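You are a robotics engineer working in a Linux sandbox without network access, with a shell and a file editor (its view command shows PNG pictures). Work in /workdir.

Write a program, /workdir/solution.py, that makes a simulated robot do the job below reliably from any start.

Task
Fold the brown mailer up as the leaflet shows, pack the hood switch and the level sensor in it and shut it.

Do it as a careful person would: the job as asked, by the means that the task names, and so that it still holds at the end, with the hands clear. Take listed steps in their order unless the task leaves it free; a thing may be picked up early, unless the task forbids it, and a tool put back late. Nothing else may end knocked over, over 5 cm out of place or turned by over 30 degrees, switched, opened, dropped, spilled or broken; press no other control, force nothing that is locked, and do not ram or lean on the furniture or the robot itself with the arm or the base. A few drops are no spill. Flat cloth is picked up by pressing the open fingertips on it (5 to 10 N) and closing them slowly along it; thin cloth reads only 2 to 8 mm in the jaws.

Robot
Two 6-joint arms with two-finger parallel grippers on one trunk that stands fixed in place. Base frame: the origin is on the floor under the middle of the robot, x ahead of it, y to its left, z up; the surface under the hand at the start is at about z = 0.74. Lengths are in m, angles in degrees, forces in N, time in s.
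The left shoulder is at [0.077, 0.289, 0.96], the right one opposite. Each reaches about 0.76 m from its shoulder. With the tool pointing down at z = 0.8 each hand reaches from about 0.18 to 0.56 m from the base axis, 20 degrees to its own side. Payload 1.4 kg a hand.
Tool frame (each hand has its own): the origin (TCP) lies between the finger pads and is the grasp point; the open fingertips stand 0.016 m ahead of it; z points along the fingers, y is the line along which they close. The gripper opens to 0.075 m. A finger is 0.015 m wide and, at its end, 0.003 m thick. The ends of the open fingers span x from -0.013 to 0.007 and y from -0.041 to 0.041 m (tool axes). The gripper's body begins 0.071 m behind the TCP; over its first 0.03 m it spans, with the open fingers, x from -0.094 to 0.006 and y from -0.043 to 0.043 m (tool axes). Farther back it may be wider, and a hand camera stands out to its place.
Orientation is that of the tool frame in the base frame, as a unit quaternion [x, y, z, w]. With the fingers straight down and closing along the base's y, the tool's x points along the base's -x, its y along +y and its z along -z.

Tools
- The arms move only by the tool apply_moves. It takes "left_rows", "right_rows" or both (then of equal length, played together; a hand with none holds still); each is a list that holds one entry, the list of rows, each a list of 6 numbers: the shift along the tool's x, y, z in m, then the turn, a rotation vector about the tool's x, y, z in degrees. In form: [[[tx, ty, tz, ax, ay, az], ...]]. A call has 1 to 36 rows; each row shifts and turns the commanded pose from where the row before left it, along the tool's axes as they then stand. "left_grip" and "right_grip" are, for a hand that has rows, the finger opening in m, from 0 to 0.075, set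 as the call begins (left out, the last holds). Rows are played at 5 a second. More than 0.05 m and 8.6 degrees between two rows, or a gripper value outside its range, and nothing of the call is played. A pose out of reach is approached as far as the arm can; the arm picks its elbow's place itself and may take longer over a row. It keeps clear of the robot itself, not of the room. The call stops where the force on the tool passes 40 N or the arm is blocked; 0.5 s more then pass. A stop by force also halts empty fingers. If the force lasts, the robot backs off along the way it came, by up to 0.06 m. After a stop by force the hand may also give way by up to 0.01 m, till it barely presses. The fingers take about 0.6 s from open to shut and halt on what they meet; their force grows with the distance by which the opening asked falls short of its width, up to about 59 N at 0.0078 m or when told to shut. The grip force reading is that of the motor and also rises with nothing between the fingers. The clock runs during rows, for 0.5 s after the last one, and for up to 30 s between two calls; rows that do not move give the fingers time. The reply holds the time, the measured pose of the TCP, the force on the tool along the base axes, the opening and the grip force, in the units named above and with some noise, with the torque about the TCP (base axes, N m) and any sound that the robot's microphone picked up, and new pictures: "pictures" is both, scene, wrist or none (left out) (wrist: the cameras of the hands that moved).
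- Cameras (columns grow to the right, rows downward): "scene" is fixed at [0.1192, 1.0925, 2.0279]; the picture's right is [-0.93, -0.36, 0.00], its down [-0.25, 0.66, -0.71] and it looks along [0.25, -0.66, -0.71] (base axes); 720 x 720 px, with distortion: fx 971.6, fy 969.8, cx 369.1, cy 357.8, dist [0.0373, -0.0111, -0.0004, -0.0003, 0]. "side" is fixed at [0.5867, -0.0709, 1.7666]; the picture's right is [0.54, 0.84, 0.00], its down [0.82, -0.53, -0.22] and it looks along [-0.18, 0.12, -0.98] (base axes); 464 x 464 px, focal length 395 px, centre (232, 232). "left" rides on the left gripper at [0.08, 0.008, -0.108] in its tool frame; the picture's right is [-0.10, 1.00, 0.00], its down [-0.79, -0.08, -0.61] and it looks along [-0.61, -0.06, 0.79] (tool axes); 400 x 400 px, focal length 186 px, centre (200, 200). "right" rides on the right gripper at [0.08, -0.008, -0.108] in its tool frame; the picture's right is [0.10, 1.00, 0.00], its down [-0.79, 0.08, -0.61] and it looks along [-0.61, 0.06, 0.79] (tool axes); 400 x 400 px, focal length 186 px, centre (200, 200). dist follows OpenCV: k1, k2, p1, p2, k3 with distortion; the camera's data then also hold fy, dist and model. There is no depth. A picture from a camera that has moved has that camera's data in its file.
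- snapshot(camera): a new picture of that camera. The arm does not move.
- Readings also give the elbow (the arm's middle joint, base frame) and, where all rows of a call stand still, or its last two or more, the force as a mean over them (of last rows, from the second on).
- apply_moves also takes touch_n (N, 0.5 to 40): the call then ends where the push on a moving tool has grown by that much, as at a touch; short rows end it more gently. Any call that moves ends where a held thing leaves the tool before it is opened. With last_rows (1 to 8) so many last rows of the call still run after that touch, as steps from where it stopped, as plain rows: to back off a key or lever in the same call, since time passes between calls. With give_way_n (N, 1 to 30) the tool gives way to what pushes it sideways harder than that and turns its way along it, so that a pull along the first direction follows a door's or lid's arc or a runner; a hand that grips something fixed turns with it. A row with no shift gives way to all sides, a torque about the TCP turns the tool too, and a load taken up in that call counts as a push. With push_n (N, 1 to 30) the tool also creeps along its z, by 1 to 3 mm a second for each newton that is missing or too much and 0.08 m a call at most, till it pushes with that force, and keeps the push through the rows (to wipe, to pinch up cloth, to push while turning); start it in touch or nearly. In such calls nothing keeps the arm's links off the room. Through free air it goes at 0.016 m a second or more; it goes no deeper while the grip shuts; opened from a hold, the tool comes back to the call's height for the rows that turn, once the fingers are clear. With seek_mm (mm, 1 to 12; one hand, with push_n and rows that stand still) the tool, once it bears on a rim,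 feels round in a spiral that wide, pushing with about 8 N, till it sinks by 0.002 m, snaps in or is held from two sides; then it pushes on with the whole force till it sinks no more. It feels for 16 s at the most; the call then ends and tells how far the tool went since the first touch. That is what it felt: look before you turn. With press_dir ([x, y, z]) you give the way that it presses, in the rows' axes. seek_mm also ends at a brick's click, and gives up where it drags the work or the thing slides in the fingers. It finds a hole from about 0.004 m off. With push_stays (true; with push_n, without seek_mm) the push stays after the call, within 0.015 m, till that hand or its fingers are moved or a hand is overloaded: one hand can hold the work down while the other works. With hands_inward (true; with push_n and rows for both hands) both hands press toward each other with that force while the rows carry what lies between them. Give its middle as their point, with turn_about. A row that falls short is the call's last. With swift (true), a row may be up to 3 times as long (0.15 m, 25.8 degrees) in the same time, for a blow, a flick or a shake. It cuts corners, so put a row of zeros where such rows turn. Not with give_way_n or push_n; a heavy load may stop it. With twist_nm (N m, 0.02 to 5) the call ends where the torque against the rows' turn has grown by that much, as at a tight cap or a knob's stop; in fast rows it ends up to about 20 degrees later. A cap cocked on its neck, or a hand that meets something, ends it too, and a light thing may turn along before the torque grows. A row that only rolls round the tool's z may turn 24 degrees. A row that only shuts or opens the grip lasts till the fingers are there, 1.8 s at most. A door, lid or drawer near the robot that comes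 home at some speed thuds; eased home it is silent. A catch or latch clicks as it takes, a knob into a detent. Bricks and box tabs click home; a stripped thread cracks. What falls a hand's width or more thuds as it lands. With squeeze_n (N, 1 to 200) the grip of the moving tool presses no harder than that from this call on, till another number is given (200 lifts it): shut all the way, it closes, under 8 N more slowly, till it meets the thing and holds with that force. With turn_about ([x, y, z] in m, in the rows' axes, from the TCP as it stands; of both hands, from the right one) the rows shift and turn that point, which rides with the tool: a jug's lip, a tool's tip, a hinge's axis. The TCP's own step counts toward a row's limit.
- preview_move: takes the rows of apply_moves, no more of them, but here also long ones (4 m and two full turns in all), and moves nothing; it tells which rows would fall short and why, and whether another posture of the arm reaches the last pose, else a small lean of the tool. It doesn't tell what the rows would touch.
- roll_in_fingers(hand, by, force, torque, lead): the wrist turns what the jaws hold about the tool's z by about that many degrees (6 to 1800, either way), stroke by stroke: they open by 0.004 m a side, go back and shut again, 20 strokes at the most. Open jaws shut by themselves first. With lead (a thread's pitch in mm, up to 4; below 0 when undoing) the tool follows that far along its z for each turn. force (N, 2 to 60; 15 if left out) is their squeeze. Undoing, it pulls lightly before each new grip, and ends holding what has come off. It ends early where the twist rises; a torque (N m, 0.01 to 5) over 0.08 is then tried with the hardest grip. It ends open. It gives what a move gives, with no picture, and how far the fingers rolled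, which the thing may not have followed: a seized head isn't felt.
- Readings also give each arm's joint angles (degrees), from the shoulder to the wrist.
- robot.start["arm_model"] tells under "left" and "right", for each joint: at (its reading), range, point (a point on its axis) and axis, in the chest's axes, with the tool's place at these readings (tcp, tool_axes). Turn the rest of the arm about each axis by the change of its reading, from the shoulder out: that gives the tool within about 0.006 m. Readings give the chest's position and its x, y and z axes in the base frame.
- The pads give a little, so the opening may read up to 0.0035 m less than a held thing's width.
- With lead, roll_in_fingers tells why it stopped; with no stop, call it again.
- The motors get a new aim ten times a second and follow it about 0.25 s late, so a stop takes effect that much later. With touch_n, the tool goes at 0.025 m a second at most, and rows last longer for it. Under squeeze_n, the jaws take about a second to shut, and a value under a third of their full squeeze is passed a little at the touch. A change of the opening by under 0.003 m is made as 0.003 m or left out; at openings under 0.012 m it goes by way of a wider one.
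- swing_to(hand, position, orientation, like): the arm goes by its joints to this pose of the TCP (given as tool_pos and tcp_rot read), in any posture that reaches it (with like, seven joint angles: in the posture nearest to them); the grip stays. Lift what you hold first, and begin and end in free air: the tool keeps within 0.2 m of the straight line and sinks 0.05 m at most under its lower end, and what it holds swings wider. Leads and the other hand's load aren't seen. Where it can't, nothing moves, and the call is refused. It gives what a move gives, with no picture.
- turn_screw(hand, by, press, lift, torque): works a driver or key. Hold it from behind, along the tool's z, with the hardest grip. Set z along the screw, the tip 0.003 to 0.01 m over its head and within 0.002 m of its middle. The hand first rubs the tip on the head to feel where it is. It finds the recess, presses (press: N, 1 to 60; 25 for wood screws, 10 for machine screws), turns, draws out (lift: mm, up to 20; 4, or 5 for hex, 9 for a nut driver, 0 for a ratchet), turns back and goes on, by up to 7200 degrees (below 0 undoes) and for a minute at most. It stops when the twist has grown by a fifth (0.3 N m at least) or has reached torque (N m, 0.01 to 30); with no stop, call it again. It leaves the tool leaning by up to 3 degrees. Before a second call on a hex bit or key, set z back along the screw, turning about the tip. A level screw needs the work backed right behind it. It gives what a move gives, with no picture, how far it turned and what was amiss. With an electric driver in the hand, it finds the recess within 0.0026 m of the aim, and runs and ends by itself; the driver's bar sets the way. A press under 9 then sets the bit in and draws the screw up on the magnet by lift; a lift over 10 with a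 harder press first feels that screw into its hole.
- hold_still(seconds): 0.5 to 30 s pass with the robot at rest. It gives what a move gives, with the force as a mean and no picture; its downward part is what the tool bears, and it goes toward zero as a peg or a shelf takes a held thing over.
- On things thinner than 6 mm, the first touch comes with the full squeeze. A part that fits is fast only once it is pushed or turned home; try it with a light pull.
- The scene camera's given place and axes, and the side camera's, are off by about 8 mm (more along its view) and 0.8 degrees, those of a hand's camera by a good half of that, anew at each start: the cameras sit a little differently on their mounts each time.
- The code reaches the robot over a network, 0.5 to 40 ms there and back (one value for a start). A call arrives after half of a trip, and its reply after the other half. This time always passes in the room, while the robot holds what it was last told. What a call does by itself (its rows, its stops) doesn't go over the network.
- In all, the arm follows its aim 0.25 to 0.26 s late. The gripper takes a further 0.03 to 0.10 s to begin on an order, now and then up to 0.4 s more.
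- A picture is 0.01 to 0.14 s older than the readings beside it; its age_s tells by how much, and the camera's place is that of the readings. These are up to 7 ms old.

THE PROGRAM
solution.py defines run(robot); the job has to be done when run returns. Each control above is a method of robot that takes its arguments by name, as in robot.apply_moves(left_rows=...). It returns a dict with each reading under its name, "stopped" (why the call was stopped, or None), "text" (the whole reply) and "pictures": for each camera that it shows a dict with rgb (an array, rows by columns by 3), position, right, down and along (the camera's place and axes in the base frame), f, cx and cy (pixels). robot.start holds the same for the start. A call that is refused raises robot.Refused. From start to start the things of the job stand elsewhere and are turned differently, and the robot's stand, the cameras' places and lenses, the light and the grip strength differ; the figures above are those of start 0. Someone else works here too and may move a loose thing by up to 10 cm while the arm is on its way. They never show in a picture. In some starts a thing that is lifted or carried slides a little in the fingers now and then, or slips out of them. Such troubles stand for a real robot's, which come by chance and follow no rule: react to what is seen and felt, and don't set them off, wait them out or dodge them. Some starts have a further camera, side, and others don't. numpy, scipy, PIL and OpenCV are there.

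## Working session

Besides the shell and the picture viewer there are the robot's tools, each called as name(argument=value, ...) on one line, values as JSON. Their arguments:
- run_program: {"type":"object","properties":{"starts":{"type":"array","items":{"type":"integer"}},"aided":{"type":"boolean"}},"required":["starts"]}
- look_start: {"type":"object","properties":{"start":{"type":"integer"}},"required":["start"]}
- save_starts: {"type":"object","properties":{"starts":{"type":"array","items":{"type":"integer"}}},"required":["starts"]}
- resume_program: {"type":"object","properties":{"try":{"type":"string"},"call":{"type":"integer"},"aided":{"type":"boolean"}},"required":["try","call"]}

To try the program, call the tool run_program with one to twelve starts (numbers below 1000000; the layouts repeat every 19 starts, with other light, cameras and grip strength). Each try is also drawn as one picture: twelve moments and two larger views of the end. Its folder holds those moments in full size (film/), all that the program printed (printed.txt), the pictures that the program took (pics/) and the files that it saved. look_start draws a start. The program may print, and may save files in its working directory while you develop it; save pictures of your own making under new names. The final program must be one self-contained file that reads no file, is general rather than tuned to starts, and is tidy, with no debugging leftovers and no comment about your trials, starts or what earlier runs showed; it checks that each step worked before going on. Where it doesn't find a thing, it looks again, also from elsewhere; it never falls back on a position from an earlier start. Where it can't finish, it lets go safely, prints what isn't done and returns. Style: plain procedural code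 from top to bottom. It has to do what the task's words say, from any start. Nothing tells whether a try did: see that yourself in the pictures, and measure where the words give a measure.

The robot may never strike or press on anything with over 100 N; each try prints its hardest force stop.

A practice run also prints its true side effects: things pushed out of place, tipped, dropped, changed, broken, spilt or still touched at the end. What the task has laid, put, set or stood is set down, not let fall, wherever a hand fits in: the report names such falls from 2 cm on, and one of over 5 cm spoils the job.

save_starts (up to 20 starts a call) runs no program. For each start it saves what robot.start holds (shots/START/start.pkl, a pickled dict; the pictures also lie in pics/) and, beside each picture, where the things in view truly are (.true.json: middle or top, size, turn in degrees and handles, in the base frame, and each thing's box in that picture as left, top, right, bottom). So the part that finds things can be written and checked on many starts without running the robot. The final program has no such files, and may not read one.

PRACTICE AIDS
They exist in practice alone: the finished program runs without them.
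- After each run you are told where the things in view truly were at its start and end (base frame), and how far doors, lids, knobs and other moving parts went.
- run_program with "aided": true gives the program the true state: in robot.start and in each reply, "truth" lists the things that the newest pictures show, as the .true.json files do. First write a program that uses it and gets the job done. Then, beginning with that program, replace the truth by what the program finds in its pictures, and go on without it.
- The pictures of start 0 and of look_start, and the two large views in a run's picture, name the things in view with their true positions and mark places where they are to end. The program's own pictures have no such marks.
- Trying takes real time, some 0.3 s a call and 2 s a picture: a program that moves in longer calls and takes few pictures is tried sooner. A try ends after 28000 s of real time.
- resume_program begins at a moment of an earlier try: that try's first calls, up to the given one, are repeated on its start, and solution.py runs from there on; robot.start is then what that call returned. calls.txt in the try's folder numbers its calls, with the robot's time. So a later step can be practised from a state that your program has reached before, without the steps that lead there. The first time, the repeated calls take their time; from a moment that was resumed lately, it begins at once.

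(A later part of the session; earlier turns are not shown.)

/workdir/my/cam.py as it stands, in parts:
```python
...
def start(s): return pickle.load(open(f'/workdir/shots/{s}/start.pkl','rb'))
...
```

```bash
cd /workdir && ls -la . my runs && cat my/core.py
```

```text
.:
total 32
drwxr-xr-x  7 agent agent 4096 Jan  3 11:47 .
drwxr-xr-x 22 root  root  4096 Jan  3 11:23 ..
drwxr-xr-x  3 agent agent 4096 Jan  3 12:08 my
drwxr-xr-x  2 agent agent 4096 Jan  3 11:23 pics
drwxr-xr-x 13 agent agent 4096 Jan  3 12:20 runs
drwxr-xr-x 21 agent agent 4096 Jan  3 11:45 shots
-rw-r--r--  1 agent agent 1396 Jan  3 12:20 solution.py
drwxr-xr-x  3 agent agent 4096 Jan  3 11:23 start0

my:
total 9964
drwxr-xr-x 3 agent agent    4096 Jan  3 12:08 .
drwxr-xr-x 7 agent agent    4096 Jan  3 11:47 ..
drwxr-xr-x 2 agent agent    4096 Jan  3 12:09 __pycache__
-rw-r--r-- 1 agent agent 1104212 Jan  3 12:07 a.png
-rw-r--r-- 1 agent agent     467 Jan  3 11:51 an1.py
-rw-r--r-- 1 agent agent     750 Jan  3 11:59 an2.py
-rw-r--r-- 1 agent agent    1299 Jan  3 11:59 an3.py
-rw-r--r-- 1 agent agent     828 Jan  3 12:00 an4.py
-rw-r--r-- 1 agent agent     827 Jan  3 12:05 an5.py
-rw-r--r-- 1 agent agent    1794 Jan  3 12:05 an6.py
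-rw-r--r-- 1 agent agent    1137 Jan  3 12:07 an7.py
-rw-r--r-- 1 agent agent 6750128 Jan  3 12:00 avg.npy
-rw-r--r-- 1 agent agent 2164862 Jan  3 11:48 b.png
-rw-r--r-- 1 agent agent    4583 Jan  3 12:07 blank.py
-rw-r--r-- 1 agent agent   87947 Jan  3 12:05 cal.pkl
-rw-r--r-- 1 agent agent    2635 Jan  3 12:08 calib.py
-rw-r--r-- 1 agent agent    1133 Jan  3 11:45 cam.py
-rw-r--r-- 1 agent agent    7475 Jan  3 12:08 core.py
-rw-r--r-- 1 agent agent     901 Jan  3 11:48 geo1.py
-rw-r--r-- 1 agent agent    6495 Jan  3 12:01 lib.py
-rw-r--r-- 1 agent agent     599 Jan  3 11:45 mont.py
-rw-r--r-- 1 agent agent    1297 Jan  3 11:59 plot.py
-rw-r--r-- 1 agent agent     558 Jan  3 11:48 ws.py

runs:
total 52
drwxr-xr-x 13 agent agent 4096 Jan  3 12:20 .
drwxr-xr-x  7 agent agent 4096 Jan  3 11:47 ..
drwxr-xr-x  4 agent agent 4096 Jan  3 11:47 002_start0
drwxr-xr-x  4 agent agent 4096 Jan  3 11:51 003_start13
drwxr-xr-x  4 agent agent 4096 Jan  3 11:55 004_start0
drwxr-xr-x  4 agent agent 4096 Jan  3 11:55 004_start13
drwxr-xr-x  4 agent agent 4096 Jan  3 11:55 004_start9
drwxr-xr-x  4 agent agent 4096 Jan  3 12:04 005_start0
drwxr-xr-x  4 agent agent 4096 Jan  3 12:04 005_start13
drwxr-xr-x  4 agent agent 4096 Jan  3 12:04 005_start4
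drwxr-xr-x  4 agent agent 4096 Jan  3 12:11 006_start13
drwxr-xr-x  4 agent agent 4096 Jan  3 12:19 007_start13
drwxr-xr-x  4 agent agent 4096 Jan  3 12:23 008_start13
import numpy as np, cv2, pickle, time, json
from types import SimpleNamespace
from scipy.spatial.transform import Rotation as Rot
from scipy.ndimage import map_coordinates
np.set_printoptions(precision=4,suppress=True,linewidth=170)
HANDS=('left','right'); SIDE={'left':1,'right':-1}
JOINTS=[0,1,3,4,5,6]
STIFF=np.array([80,80,80,10,10,10.])
PLAY=np.radians([0.15,0.09,0.02,0.09,0.09,0.08])
DOWN=np.diag([-1.,1,-1])
S=SimpleNamespace()
def pose(p=(0,0,0),R=None):
    T=np.eye(4);T[:3,3]=p
    if R is not None: T[:3,:3]=R
    return T
def inv(T):
    R=T[:3,:3].T;return pose(-R@T[:3,3],R)
def rv(v): return cv2.Rodrigues(np.asarray(v,float))[0]
def logR(R): return Rot.from_matrix(R).as_rotvec()
def rx(a): return rv([np.radians(a),0,0])
def ry(a): return rv([0,np.radians(a),0])
def rz(a): return rv([0,0,np.radians(a)])
def tf(T,P): return np.asarray(P)@T[:3,:3].T+T[:3,3]
def unit(v): return np.asarray(v,float)/np.linalg.norm(v)
def gap(A,B): return np.r_[A[:3,3]-B[:3,3],logR(A[:3,:3]@B[:3,:3].T)]
def diff(A,B): return gap(A,B)*np.r_[[1000]*3,[57.3]*3]
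def between(A,B,n):
    w=logR(A[:3,:3].T@B[:3,:3])
    return [pose(A[:3,3]+(B[:3,3]-A[:3,3])*k/n,A[:3,:3]@rv(w*k/n)) for k in range(1,n+1)]
def read_pose(r,h): return pose(r[h+'_tool_pos'],Rot.from_quat(r[h+'_tcp_rot']).as_matrix())
def read_arm(start,h):
    m=start['arm_model'][h];c=np.array(start['chest position'])
    ax=np.array(m['axis'])[JOINTS];ax/=np.linalg.norm(ax,axis=1)[:,None]
    K=np.array([np.cross(np.eye(3),a) for a in ax])
    return dict(q0=np.radians(np.array(m['at'])[JOINTS]),lim=np.radians(np.array(m['range'])[JOINTS]),pt=np.array(m['point'])[JOINTS]+c,ax=ax,K=K,K2=K@K,
       T0=pose(np.array(m['tcp'])+c,Rot.from_matrix(np.array(m['tool_axes']).T).as_matrix()))
def chain(h,q):
    A=S.arm[h];a=(q-A['q0'])[:,None,None];Rs=np.eye(3)+np.sin(a)*A['K']+(1-np.cos(a))*A['K2']
    R=np.eye(3);t=np.zeros(3);ps=np.empty((6,3));ax=np.empty((6,3))
    for i in range(6):
        ps[i]=R@A['pt'][i]+t;ax[i]=R@A['ax'][i];R=R@Rs[i];t=ps[i]-R@A['pt'][i]
    T=pose(t,R)@A['T0']
    return T,np.vstack([np.cross(ax,T[:3,3]-ps).T,ax.T]),ps
def fk(h,q): return chain(h,q)[0]
WEIGHT=np.r_[1,1,1,.2,.2,.2]
def ik(h,T,q=None):
    A=S.arm[h];q=np.radians([20,30,90,50,90,0.]) if q is None else q
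    for _ in range(40):
        F,Jm,_p=chain(h,q)
        e=np.r_[T[:3,3]-F[:3,3],cv2.Rodrigues(T[:3,:3]@F[:3,:3].T)[0].ravel()]*WEIGHT
        if np.linalg.norm(e)<2e-5: break
        Jm=Jm*WEIGHT[:,None]
        d=np.linalg.solve(Jm.T@Jm+2e-5*np.eye(6),Jm.T@e)
        q=np.clip(q+d*min(1,0.4/max(abs(d))),A['lim'][:,0],A['lim'][:,1])
    return q,np.linalg.norm(e)
def band(h,q):
    T,Jm,ps=chain(h,q);ax=Jm[3:].T;m=T[:3,3]-0.1*T[:3,2]-0.04*T[:3,0]
    lev=lambda j,p: ax[j,1]*(p-ps[j])[0]-ax[j,0]*(p-ps[j])[1]
    g2=0.9*lev(1,ps[2])+0.8*lev(1,ps[3])+1.2*lev(1,m);g3=0.8*lev(2,ps[3])+1.2*lev(2,m)
    w=[0.44,0.5+1.25*abs(g2),0.6+1.0*abs(g3),1.15+4*abs(lev(3,m)),1.03+4*abs(lev(4,m)),0.95]
    return np.radians(w),np.radians([0,-0.1-0.15*g2,-0.18,0,0,0])
def take(r):
    S.n+=1;S.r=r
    for h in HANDS:
        q=ik(h,read_pose(r,h),np.radians(np.array(r[h+'_joint angles'])[JOINTS]))[0]
        S.read[h]=q;S.lag[h]=ik(h,S.cmd[h],q)[0]-q
        w,o=band(h,q);S.slack[h]=-PLAY*np.clip((S.lag[h]-o)/w,-1,1)
    if 'truth' in r: S.truth.update({t['name'].replace('brown mailer ',''):dict(t,n=S.n) for t in r['truth']})
def joints(h): return S.read[h]+S.off[h]+S.slack[h]
def tool(h): return fk(h,joints(h))
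def begin(robot):
    S.robot=robot;r=robot.start;S.n=-1;S.truth={}
    S.arm={h:read_arm(r,h) for h in HANDS};S.cmd={h:read_pose(r,h) for h in HANDS}
    S.off={h:np.zeros(6) for h in HANDS};S.read={};S.lag={};S.slack={};S.mount={};S.goal={}
    for h in HANDS: S.mount[h]=inv(read_pose(r,h))@cam_pose(r['pictures'][h])
    take(r)
def swing(h,T):
    r=S.robot.swing_to(hand=h,position=T[:3,3].tolist(),orientation=Rot.from_matrix(T[:3,:3]).as_quat().tolist());S.cmd[h]=T;take(r)
def to_row(A,B):
    D=inv(A)@B;return np.r_[D[:3,3],np.degrees(logR(D[:3,:3]))].tolist()
def play(P,**kw):
    N=max(len(v) for v in P.values());pics=kw.pop('pictures',None)
    P={h:v+[v[-1]]*(N-len(v)) for h,v in P.items()}
    for i in range(0,N,36):
        a=dict(kw)
        for h in P:
            seq=[S.cmd[h]]+P[h][i:i+36]
            a[h+'_rows']=[[to_row(x,y) for x,y in zip(seq,seq[1:])]];S.cmd[h]=seq[-1]
        if pics and i+36>=N: a['pictures']=pics
        r=S.robot.apply_moves(**a)
        bad=r['stopped'] or 'out of reach' in r['text']
        if bad:
            print('STOPPED',S.n+1,r['stopped'],[l for l in r['text'].split('\n') if 'out of reach' in l])
            for h in P: S.cmd[h]=read_pose(r,h)
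        take(r)
        for k in r:
            if 'sound' in k or 'heard' in k: print('SOUND',S.n,k,r[k])
        if bad: return False
    return True
def aims(h,way,step,turn):
    """way: poses, or (pose, force) pairs."""
    q=joints(h);cur=fk(h,q);w,o=band(h,q);f0=S.goal.get(h,(None,np.zeros(3)))[1]
    d=np.clip((S.lag[h]-o-chain(h,q)[1][:3].T@f0/STIFF)/w,-1,1);out=[];prev=S.cmd[h]
    for item in way:
        T,f=item if isinstance(item,tuple) else (item,np.zeros(3));f=np.asarray(f,float)
        e=diff(T,cur);m=max(1,int(np.ceil(max(np.linalg.norm(e[:3])/1000/step,np.linalg.norm(e[3:])/turn,np.linalg.norm(f-f0)/3))))
        for i,X in enumerate(between(cur,T,m)):
            b,err=ik(h,X,q)
            if err>1e-3: print('IK',h,round(err,4),np.degrees(b).round())
            w,o=band(h,b);k=np.clip(abs(b-q)/np.radians(0.12),0,1);d=(1-k)*d+k*np.sign(b-q);q=b
            load=chain(h,b)[1][:3].T@(f0+(f-f0)*(i+1)/m)/STIFF
            X=fk(h,b-S.off[h]+o+(w+PLAY)*d+load);e=diff(X,prev)
            out+=between(prev,X,int(max(np.linalg.norm(e[:3])/48,np.linalg.norm(e[3:])/8.4))+1);prev=X
        cur=T;f0=f
    S.goal[h]=(cur,f0)
    return out
def go(left=None,right=None,step=0.025,turn=6,rest=1,**kw):
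    P={h:aims(h,t if isinstance(t,list) else [t],step,turn) for h,t in(('left',left),('right',right)) if t is not None}
    return play({h:v+[v[-1]]*rest for h,v in P.items()},**kw)
def grip(h,w,n=3,**kw): return play({h:[S.cmd[h]]*n},**{h+'_grip':w},**kw)
def cam_pose(p): return pose(p['position'],Rot.from_matrix(np.c_[p['right'],p['down'],p['along']]).as_matrix())
def snap(c):
    r=S.robot.snapshot(camera=c);S.n+=1
    if 'truth' in r: S.truth.update({t['name'].replace('brown mailer ',''):dict(t,n=S.n) for t in r['truth']})
    p=dict(r['pictures'][c]);p['T']=tool(c)@S.mount[c] if c in HANDS else cam_pose(p)
    return p
def checkpoint(name=''):
    pickle.dump({k:v for k,v in vars(S).items() if k!='robot'},open(f'state_{S.n}.pkl','wb'));print('CHECKPOINT',S.n,name,'t',S.r['time_s'])
def restore(robot,f):
    vars(S).update(pickle.load(open('/workdir/runs/'+f,'rb')));S.robot=robot
SHORT={'front wall':'F','back wall':'B','left front ear':'lfe','right front ear':'rfe','left back ear':'lbe','right back ear':'rbe','left outer wall':'lo','left wall top':'lt','left inner wall':'li','right outer wall':'ro','right wall top':'rt','right inner wall':'ri','lid':'lid','left lid wing':'lw','right lid wing':'rw','tuck flap':'tuck'}
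def angles():
    m=S.truth.get('brown mailer',{});
    return '#%d M%s,%s,t%s '%(S.n,[round(x*1000) for x in m.get('centre',[])],m.get('yaw'),m.get('tilt'))+' '.join('%s=%.0f%s'%(s,S.truth[k]['now'],'' if S.truth[k]['n']>=S.n else '?') for k,s in SHORT.items() if k in S.truth and abs(S.truth[k]['now'])>0.4)
```

```bash
cd /workdir && cat my/calib.py my/blank.py solution.py
```

```text
from core import *
from blank import fitflat, tips_in_cam, tip_px
TIP=np.array([0.0063,0,0.0157])
def calibrate(M,views):
    """views: hand -> list of (q, picture, blank in camera)."""
    prior=np.r_[np.radians([1,1,1,2,2,2.5]),[.005]*3,np.radians([.5]*3)];prior=np.r_[prior,prior,.03,.03,.002,.1]
    x=np.zeros(28);M0=M.copy();mount0=dict(S.mount)
    tips={}
    for h in HANDS:
        t=[tips_in_cam(p,p['rgb'].mean(2),mount0[h][1,:3],0.0796) for q,p,T in views[h]]
        tips[h]=np.median([a for a,e in t if e<0.0025],0)
    def res(x):
        M=pose(M0[:3,3]+x[24:27],rz(np.degrees(x[27]))@M0[:3,:3]);out=[x/prior];E=[]
        for i,h in enumerate(HANDS):
            y=x[12*i:12*i+12];X=mount0[h]@pose(y[6:9],rv(y[9:12]))
            for q,p,T in views[h]:
                e=gap(fk(h,q+y[:6]),M@inv(T)@inv(X));out.append(e/np.r_[[.0007]*3,[.003]*3]);E.append(e)
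            out.append((tf(X,tips[h])-TIP)/0.0005)
        return np.concatenate(out),M,np.array(E)
    for it in range(4):
        r=res(x)[0];J=np.stack([(res(x+np.eye(28)[k]*1e-5)[0]-r)/1e-5 for k in range(28)],1)
        w=1/(1+(r/3)**2) if it>1 else np.ones(len(r))
        x=x-np.linalg.solve((J.T*w)@J,(J.T*w)@r)
    r,M,E=res(x)
    for i,h in enumerate(HANDS):
        y=x[12*i:12*i+12];S.off[h]=y[:6];S.mount[h]=mount0[h]@pose(y[6:9],rv(y[9:12]))
        print(h,'off',np.degrees(y[:6]).round(1),'cam',(y[6:9]*1000).round(1))
    print('calib rms',(E.std(0)*np.r_[[1000]*3,[57.3]*3]).round(2),'M',M[:3,3],np.degrees(logR(M[:3,:3]))[2])
    return M
PARK={h:pose([0.3,SIDE[h]*0.36,0.93],DOWN) for h in HANDS}
def setup(robot):
    begin(robot)
    m=S.truth['brown mailer'];M=pose([*m['centre'][:2],0.7428],rz(m['yaw']+90))
    for h in HANDS: swing(h,PARK[h])
    views={}
    for h in HANDS:
        s=SIDE[h];views[h]=[]
        for p,az,le,ro in(([-.02,.10,.13],80,15,0),([-.02,.12,.09],45,15,-20),([0,.04,.1],60,5,20),([-.04,.0,.12],20,10,0),([0.0,.08,.1],0,10,-25)):
            T=pose(M[:3,3]+np.array(p)*[1,s,1],rz(-s*az)@ry(-le)@rx(s*ro)@DOWN)
            go(**{h:T},step=0.035,turn=7.5,rest=2);p=snap(h)
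            B,k,e=fitflat(p,inv(p['T'])@M,(30,25,20,15,8,4,3,2,2))
            if k>100 and e<0.4: views[h].append((joints(h),p,B))
            else: print('bad view',k,e)
        go(**{h:PARK[h]},step=0.04,turn=8)
    S.M=calibrate(M,views);S.M[2,3]-=0.0028
    checkpoint('calibrated')
def at(p,R,tip=(0,0,0.016)):
    """Tool pose (base frame) with that tool point at p of the mailer frame."""
    return S.M@pose(np.asarray(p,float)-R@np.asarray(tip),R)
def where(h,tip=(0,0,0.016)): return (tf(inv(S.M)@tool(h),tip)*1000).round(1)
import sys; sys.path.insert(0,'/workdir/my')
from lib import *; from cam import *
from scipy.ndimage import map_coordinates
half=[(-93,0),(-94.5,5.5),(-98.5,9.5),(-104.2,11.3),(-104.2,85),(-102.3,85),(-101,105),(-86.5,130.3),(-56,130.3),(-52.3,127),(-52.3,85),(-50.3,85),(-50.3,144.5),(-46.2,144.5),(-43.5,204),(-9,204),(-8,207),(8,207),(9,204),(43.5,204),(46.2,144.5),(50.3,144.5),(50.3,85),(52.3,85),(52.3,127),(56,130.3),(86.5,130.3),(101,105),(102.3,85),(104.2,85),(107,78),(110.5,90),(118,101.5),(130,113),(147,123.5),(176,123.5),(191.5,78.3),(199.5,78),(199.5,73),(228,72.7),(238,69.7),(245,62.5),(247.7,52),(247.7,0)]
OUT=np.array(half+[(u,-v) for u,v in half[-2:0:-1]])/1000
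def camT(p): return pose(p['position'],Rot.from_matrix(np.c_[p['right'],p['down'],p['along']]).as_matrix())
def pix(p,X):
    x=X[...,0]/X[...,2];y=X[...,1]/X[...,2]
    if p.get('dist') is not None:
        k1,k2,p1,p2,k3=p['dist']; r=x*x+y*y; s=1+k1*r+k2*r*r+k3*r**3
        x,y=x*s+2*p1*x*y+p2*(r+2*x*x), y*s+p1*(r+2*y*y)+2*p2*x*y
    return np.stack([p['f']*x+p['cx']-.5,p.get('fy',p['f'])*y+p['cy']-.5],-1)
def tf(T,P): return P@T[:3,:3].T+T[:3,3]
def loadpic(f):
    p=json.load(open(f.replace('.png','.json')));p['rgb']=cv2.imread(f)[...,::-1].copy();return p
def brown(rgb):
    f=cv2.GaussianBlur(rgb.astype(np.float32),(0,0),0.6)+6
    return np.log(f[...,0]/f[...,1])+0.5*np.log(f[...,1]/f[...,2]),f.mean(2)
def samples(poly,ds=0.004):
    P=[];N=[]
    for a,b in zip(poly,np.roll(poly,-1,0)):
        L=np.linalg.norm(b-a)
        if L<0.008 or (abs(abs(a[0])-.051)<.002 and abs(abs(b[0])-.051)<.002 and 0): continue
        for t in np.linspace(0.002,L-0.002,max(1,int(L/ds))):
            p=a+(b-a)*t/L
            if abs(abs(p[0])-.051)<.002 and abs(p[1])<.131: continue
            P.append(p);N.append([-(b-a)[1]/L,(b-a)[0]/L])
    return np.array(P),np.array(N)
def fitflat(p,T,ranges=(25,15,8,4,3,2),th=0.0028):
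    # T: blank in camera ; blank z=0 top face
    B,I=brown(p['rgb']);P,N=samples(OUT);h,w=I.shape
    for R in ranges:
        c=inv(T)[:3,3]
        z=np.where(((c[:2]-P)*N).sum(1)>0,-th,0)
        X=tf(T,np.c_[P,z]);q=pix(p,X);t=pix(p,tf(T,np.c_[P+np.c_[N[:,1],-N[:,0]]*1e-3,z]))-q;t/=np.linalg.norm(t,axis=1)[:,None]
        n=np.c_[-t[:,1],t[:,0]];n*=np.sign(((pix(p,tf(T,np.c_[P+N*1e-3,z]))-q)*n).sum(1))[:,None]
        s=np.arange(-R-2,R+2.1,0.5);Q=q[:,None]+s[None,:,None]*n[:,None]
        b=map_coordinates(B,[Q[...,1],Q[...,0]],order=1,cval=np.nan);i=map_coordinates(I,[Q[...,1],Q[...,0]],order=1,cval=np.nan)
        if R>4: g=(b[:,:-8]-b[:,8:]);g[(i[:,8:]<70)]=0;thr=0.12
        else: g=(i[:,6:-2]-i[:,2:-6])/i[:,8:]*(i[:,8:]>70);thr=0.08
        g=np.nan_to_num(g);k=g.argmax(1);ar=np.arange(len(k));ok=(g.max(1)>thr)&(X[:,2]>0.02)&(k>0)&(k<g.shape[1]-1)
        k=np.clip(k,1,g.shape[1]-2);a_,b_,c_=g[ar,k-1],g[ar,k],g[ar,k+1]
        d=s[4:-4][k]+0.25*(a_-c_)/np.minimum(a_-2*b_+c_,-1e-9)
        Jm=np.stack([((pix(p,X+e*1e-5)-q)*n).sum(1)/1e-5 for e in np.eye(3)],1);Jm=np.c_[Jm,np.cross(X-T[:3,3],Jm)]
        x=np.zeros(6)
        for it in range(8):
            wt=ok/(1+((d-Jm@x)/(R/5))**2)
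            x=np.linalg.solve((Jm.T*wt)@Jm+np.diag([1e3]*3+[1e2]*3)*R,(Jm.T*wt)@d)
        T=pose(T[:3,3]+x[:3],rv(x[3:])@T[:3,:3])
    res=(d-Jm@x)[ok]
    return T,ok.sum(),np.median(abs(res))
def Tblank(m): return pose([m['centre'][0],m['centre'][1],0.7428],rz(m['yaw']+90))
def rectify(p,T,res=0.0002,ur=(-.115,.26),vr=(-.215,.215)):
    us=np.arange(ur[1],ur[0],-res); vs=np.arange(vr[1],vr[0],-res)
    P=np.stack([us[:,None]+0*vs,0*us[:,None]+vs,0*us[:,None]*vs],-1)
    q=pix(p,tf(T,P)).astype(np.float32)
    return cv2.remap(p['rgb'],q[...,0],q[...,1],cv2.INTER_CUBIC)
def tip_px(grey,side):
    # apex of the dark finger on that side of the picture
    x0=125 if side<0 else 225;K=4
    g=cv2.resize(grey[140:215,x0:x0+55].astype(np.float32),None,fx=K,fy=K,interpolation=cv2.INTER_CUBIC)
    dark=np.percentile(g,3);bright=np.median(g[:60])
    m=(g<(dark+bright)/2).astype(np.uint8)
    n,lab,st,_=cv2.connectedComponentsWithStats(m);k=1+np.argmax(st[1:,4]*(st[1:,1]+st[1:,3]==m.shape[0]))
    ys,xs=np.nonzero(lab==k);y0=ys.min();sel=ys<y0+5*K
    return np.array([x0+(xs[sel].mean()+.5)/K-.5,140+(ys[sel].mean()+.5)/K-.5-3]),bright/max(dark,1)
def ray(p,q): return np.array([(q[0]+.5-p['cx'])/p['f'],(q[1]+.5-p['cy'])/p['f'],1])
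def tips_in_cam(p,grey,ydir,sep):
    a,b=[ray(p,tip_px(grey,s)[0]) for s in(-1,1)]
    t=np.linalg.lstsq(np.c_[-a,b],ydir*sep,rcond=None)[0]
    return (a*t[0]+b*t[1])/2,np.linalg.norm(b*t[1]-a*t[0]-ydir*sep)
import sys; sys.path.insert(0,'/workdir/my')
from calib import *
def arc(r,a,u=0.0): return [u,.088+r*np.cos(np.radians(a)),.0014+r*np.sin(np.radians(a))]
def run(robot):
    restore(robot,'006_start13/state_34.pkl')
    tip=(0,.02,.016)
    go(left=at([.025,.225,.02],rx(-25)@DOWN),left_grip=0.04)
    Rl=rx(-8)@DOWN
    go(left=[at([.025,.22,.015],Rl,tip),at([.025,.21,.004],Rl,tip)])
    go(left=at([.025,.207,.0],Rl,tip));print(where('left',tip))
    go(left=(at([.025,.202,0],Rl,tip),[0,-2,0]));print(where('left',tip))
    for a,le in((6,8),(12,10),(20,20),(30,35),(40,45)):
        go(left=(at(arc(.113,a,.025),rx(-le)@DOWN,tip),[0,-1.5,0]),step=.006,turn=3)
        print(a,where('left',tip),S.r['left_contact_force'],angles())
    snap('scene');snap('left')
    go(left=at(arc(.095,45,.02),rx(-45)@DOWN,tip),step=.006,turn=3);print(angles())
    snap('scene');snap('left')
    go(left=at(arc(.085,50,.01),rx(-40)@DOWN,(0,.005,.016)),step=.006,turn=3,left_grip=0.01);print(angles())
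    snap('scene');snap('left')
    checkpoint('under')
    for a in(70,90):
        go(left=at(arc(.085,a,.01),rx(-(90-a))@DOWN),step=.006,turn=3);print(a,where('left'),angles())
    snap('scene');snap('left')
    grip('left',.075);print(angles())
    go(left=at(arc(.14,70,.01),DOWN));print(angles())
    for t in(1,3,10): take(robot.hold_still(seconds=t));print(angles())
    snap('scene');snap('left')
```

View /workdir/start0/pics/000_scene.png

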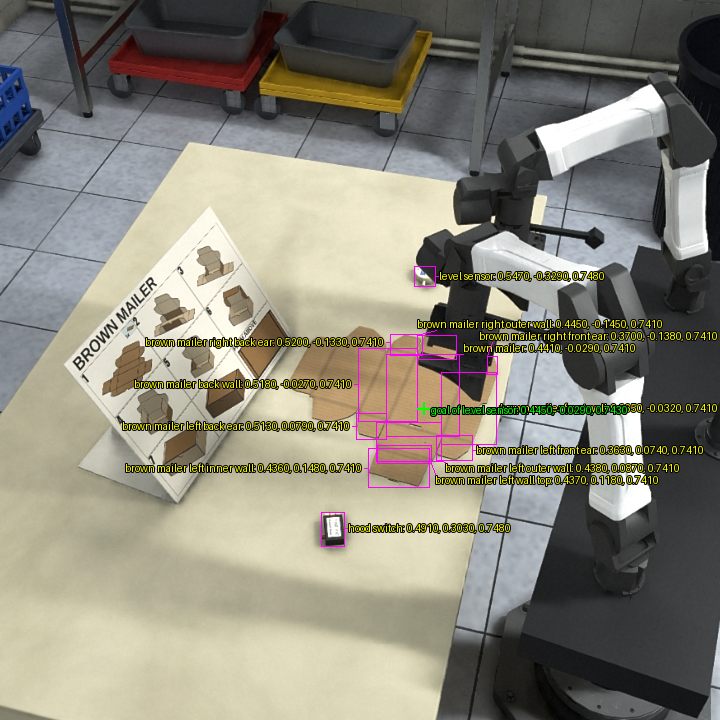

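```bash
cd /workdir && ls runs/008_start13 runs/008_start13/pics runs/008_start13/film; cat runs/008_start13/printed.txt; ls start0 start0/pics pics; cat start0/pics/000_scene.true.json 2>/dev/null | head -c 3000; python3 - <<E
import pickle
s=pickle.load(open('shots/0/start.pkl','rb'))
print(s.keys()); print(s['text'])
E
```

```text
runs/008_start13:
calls.txt
film
film.png
pics
printed.txt
solution.py
state_51.pkl

runs/008_start13/film:
00_43s.png
01_44s.png
02_50s.png
03_55s.png
04_55s.png
05_57s.png
06_58s.png
07_63s.png
08_71s.png
09_81s.png
10_81s.png
11_81s.png

runs/008_start13/pics:
042_left.json
042_left.png
042_right.json
042_right.png
042_scene.json
042_scene.png
054_scene.json
054_scene.png
055_left.json
055_left.png
057_scene.json
057_scene.png
058_left.json
058_left.png
060_scene.json
060_scene.png
061_left.json
061_left.png
064_scene.json
064_scene.png
065_left.json
065_left.png
073_scene.json
073_scene.png
074_left.json
074_left.png
[ 26.1 207.   -0.8]
[ 26.3 202.6  -0.7]
6 [ 26.8 201.9  14.3] [3.7, 3.0, -3.9] #39 M[340, -37, 741],-93.0,t0 lo=5 lt=3 li=2
12 [ 26.5 201.3  21.7] [5.5, -1.1, -3.8] #40 M[340, -37, 741],-93.0,t0 lo=7 lt=4 li=4
20 [ 27.6 187.3  42.1] [7.2, -2.8, -2.0] #41 M[340, -37, 741],-93.0,t0 
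30 [ 27.4 180.7  60. ] [7.3, -2.0, -1.8] #42 M[340, -37, 741],-93.0,t0 
40 [ 25.8 170.9  77.6] [4.9, -0.8, 0.0] #43 M[340, -37, 741],-93.0,t0 
#46 M[340, -37, 741],-93.0,t0 
#49 M[340, -37, 741],-93.0,t0 
CHECKPOINT 51 under t 58.4
70 [  8.8 115.5  81.7] #52 M[340, -37, 741],-93.0,t0 
STOPPED 53 None ['left hand out of reach, approached as far as the arm can: row 7 (row 7: the arm would meet the other arm; short by 0.004 m and 2.0 degrees)']
90 [10.2 89.4 85.7] #53 M[340, -37, 741],-93.0,t0 
#56 M[340, -37, 741],-93.0,t0 
#57 M[340, -37, 741],-93.0,t0 
#58 M[340, -37, 741],-93.0,t0 
#59 M[340, -37, 741],-93.0,t0 
#60 M[340, -37, 741],-93.0,t0 
pics:

start0:
pics

start0/pics:
000_left.json
000_left.png
000_right.json
000_right.png
000_scene.json
000_scene.png
000_side.json
000_side.png
dict_keys(['stopped', 'text', 'time_s', 'left_tool_pos', 'left_tcp_rot', 'left_contact_force', 'left_moment', 'left_gripper_width', 'left_gripper_force', 'left_joint angles', 'left_elbow', 'right_tool_pos', 'right_tcp_rot', 'right_contact_force', 'right_moment', 'right_gripper_width', 'right_gripper_force', 'right_joint angles', 'right_elbow', 'chest position', 'chest axes', 'pictures', 'arm_model'])
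time_s: 0.0
left_tool_pos: [0.3247, 0.0939, 0.9502]
left_tcp_rot: [0.004, 1.0, 0.002, 0.009]
left_contact_force: [0.5, 0.7, 0.6]
left_moment: [0.03, 0.0, 0.0]
left_gripper_width: 0.075
left_gripper_force: 0.0
left_joint angles: [34.1, 21.4, 0.0, 85.6, 72.2, 90.7, 33.6]
left_elbow: [0.1559, 0.235, 1.2058]
right_tool_pos: [0.3075, -0.1293, 0.9507]
right_tcp_rot: [-0.005, 1.0, 0.011, 0.001]
right_contact_force: [-0.4, -0.1, 0.7]
right_moment: [0.01, 0.0, -0.01]
right_gripper_width: 0.075
right_gripper_force: 0.1
right_joint angles: [29.9, 14.0, 0.0, 95.5, 69.8, 89.0, 29.3]
right_elbow: [0.133, -0.258, 1.216]
chest position: [-0.0001, 0.0001, 0.9599]
chest axes: [[1.0, 0.0, 0.0], [0.0, 1.0, 0.0], [0.0, 0.0, 1.0]]
```

```bash
cd /workdir && python3 my/mont.py my/a.png 2 720 runs/008_start13/pics/054_scene.png runs/008_start13/pics/064_scene.png runs/008_start13/pics/042_left.png runs/008_start13/pics/042_right.png; cat my/mont.py my/plot.py my/cam.py
```

```text
import sys,cv2,numpy as np
def mont(files,out,cols,size):
    ims=[]
    for f in files:
        im=cv2.imread(f) if isinstance(f,str) else f
        im=cv2.resize(im,(size,size),interpolation=cv2.INTER_AREA if im.shape[0]>size else cv2.INTER_CUBIC)
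        if isinstance(f,str): cv2.putText(im,f[-32:],(3,14),0,0.45,(0,255,255),1)
        ims.append(im)
    while len(ims)%cols: ims.append(np.zeros_like(ims[0]))
    cv2.imwrite(out,np.vstack([np.hstack(ims[i:i+cols]) for i in range(0,len(ims),cols)]))
if __name__=='__main__':
    mont(sys.argv[4:],sys.argv[1],int(sys.argv[2]),int(sys.argv[3]))
import numpy as np, cv2
def panel(series,w=420,h=300,title='',xr=None,yr=None,line=False):
    im=np.full((h,w,3),255,np.uint8)
    X=np.concatenate([np.asarray(s[0],float) for s in series]);Y=np.concatenate([np.asarray(s[1],float) for s in series])
    xr=xr or (np.nanmin(X)-1e-9,np.nanmax(X)+1e-9);yr=yr or (np.nanmin(Y)-1e-9,np.nanmax(Y)+1e-9)
    f=lambda x,y:(int(40+(x-xr[0])/(xr[1]-xr[0])*(w-50)),int(h-20-(y-yr[0])/(yr[1]-yr[0])*(h-40)))
    for x in np.linspace(*xr,5): cv2.line(im,f(x,yr[0]),f(x,yr[1]),(220,220,220));cv2.putText(im,'%.3g'%x,(f(x,0)[0]-12,h-5),0,.35,(0,0,0))
    for y in np.linspace(*yr,7): cv2.line(im,f(xr[0],y),f(xr[1],y),(220,220,220));cv2.putText(im,'%.3g'%y,(2,f(0,y)[1]+3),0,.35,(0,0,0))
    C=[(200,0,0),(0,0,220),(0,150,0),(0,140,255),(200,0,200),(150,150,0),(0,0,0),(120,120,120)]
    for i,s in enumerate(series):
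        P=[f(x,y) for x,y in zip(s[0],s[1]) if np.isfinite(x+y)]
        for p in P: cv2.circle(im,p,2,C[i%8],-1)
        if line:
            for a,b in zip(P,P[1:]): cv2.line(im,a,b,C[i%8])
    cv2.putText(im,title,(45,13),0,.45,(0,0,0)); return im
def grid(ims,cols,out):
    ims=list(ims)
    while len(ims)%cols: ims.append(np.zeros_like(ims[0]))
    cv2.imwrite(out,np.vstack([np.hstack(ims[i:i+cols]) for i in range(0,len(ims),cols)]))
import numpy as np, cv2, pickle, json, glob
def proj(p,P):
    P=np.asarray(P,float); d=P-np.asarray(p['position'])
    z=d@np.asarray(p['along']); x=d@np.asarray(p['right'])/z; y=d@np.asarray(p['down'])/z
    if 'dist' in p and p['dist'] is not None:
        k1,k2,p1,p2,k3=p['dist']; r=x*x+y*y; s=1+k1*r+k2*r*r+k3*r**3
        x,y=x*s+2*p1*x*y+p2*(r+2*x*x), y*s+p1*(r+2*y*y)+2*p2*x*y
    return np.stack([p['f']*x+p['cx'],p.get('fy',p['f'])*y+p['cy']],-1)
def truth(s):
    T={}
    for f in glob.glob(f'/workdir/shots/{s}/pics/*.true.json'):
        for t in json.load(open(f))['things']: T[t['name']]=t
    return T
def start(s): return pickle.load(open(f'/workdir/shots/{s}/start.pkl','rb'))
def rect(p,c,yaw,ur,vr,res,z=0.743):
    # u: to lid, v: left ; picture up = u, picture left = v
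    a=np.radians(yaw+90); U=np.array([np.cos(a),np.sin(a),0]); V=np.array([-np.sin(a),np.cos(a),0])
    us=np.arange(ur[1],ur[0],-res); vs=np.arange(vr[1],vr[0],-res)
    P=np.array([c[0],c[1],z])+us[:,None,None]*U+vs[None,:,None]*V
    q=proj(p,P).astype(np.float32)
    return cv2.remap(p['rgb'],q[...,0]-.5,q[...,1]-.5,cv2.INTER_CUBIC)
```

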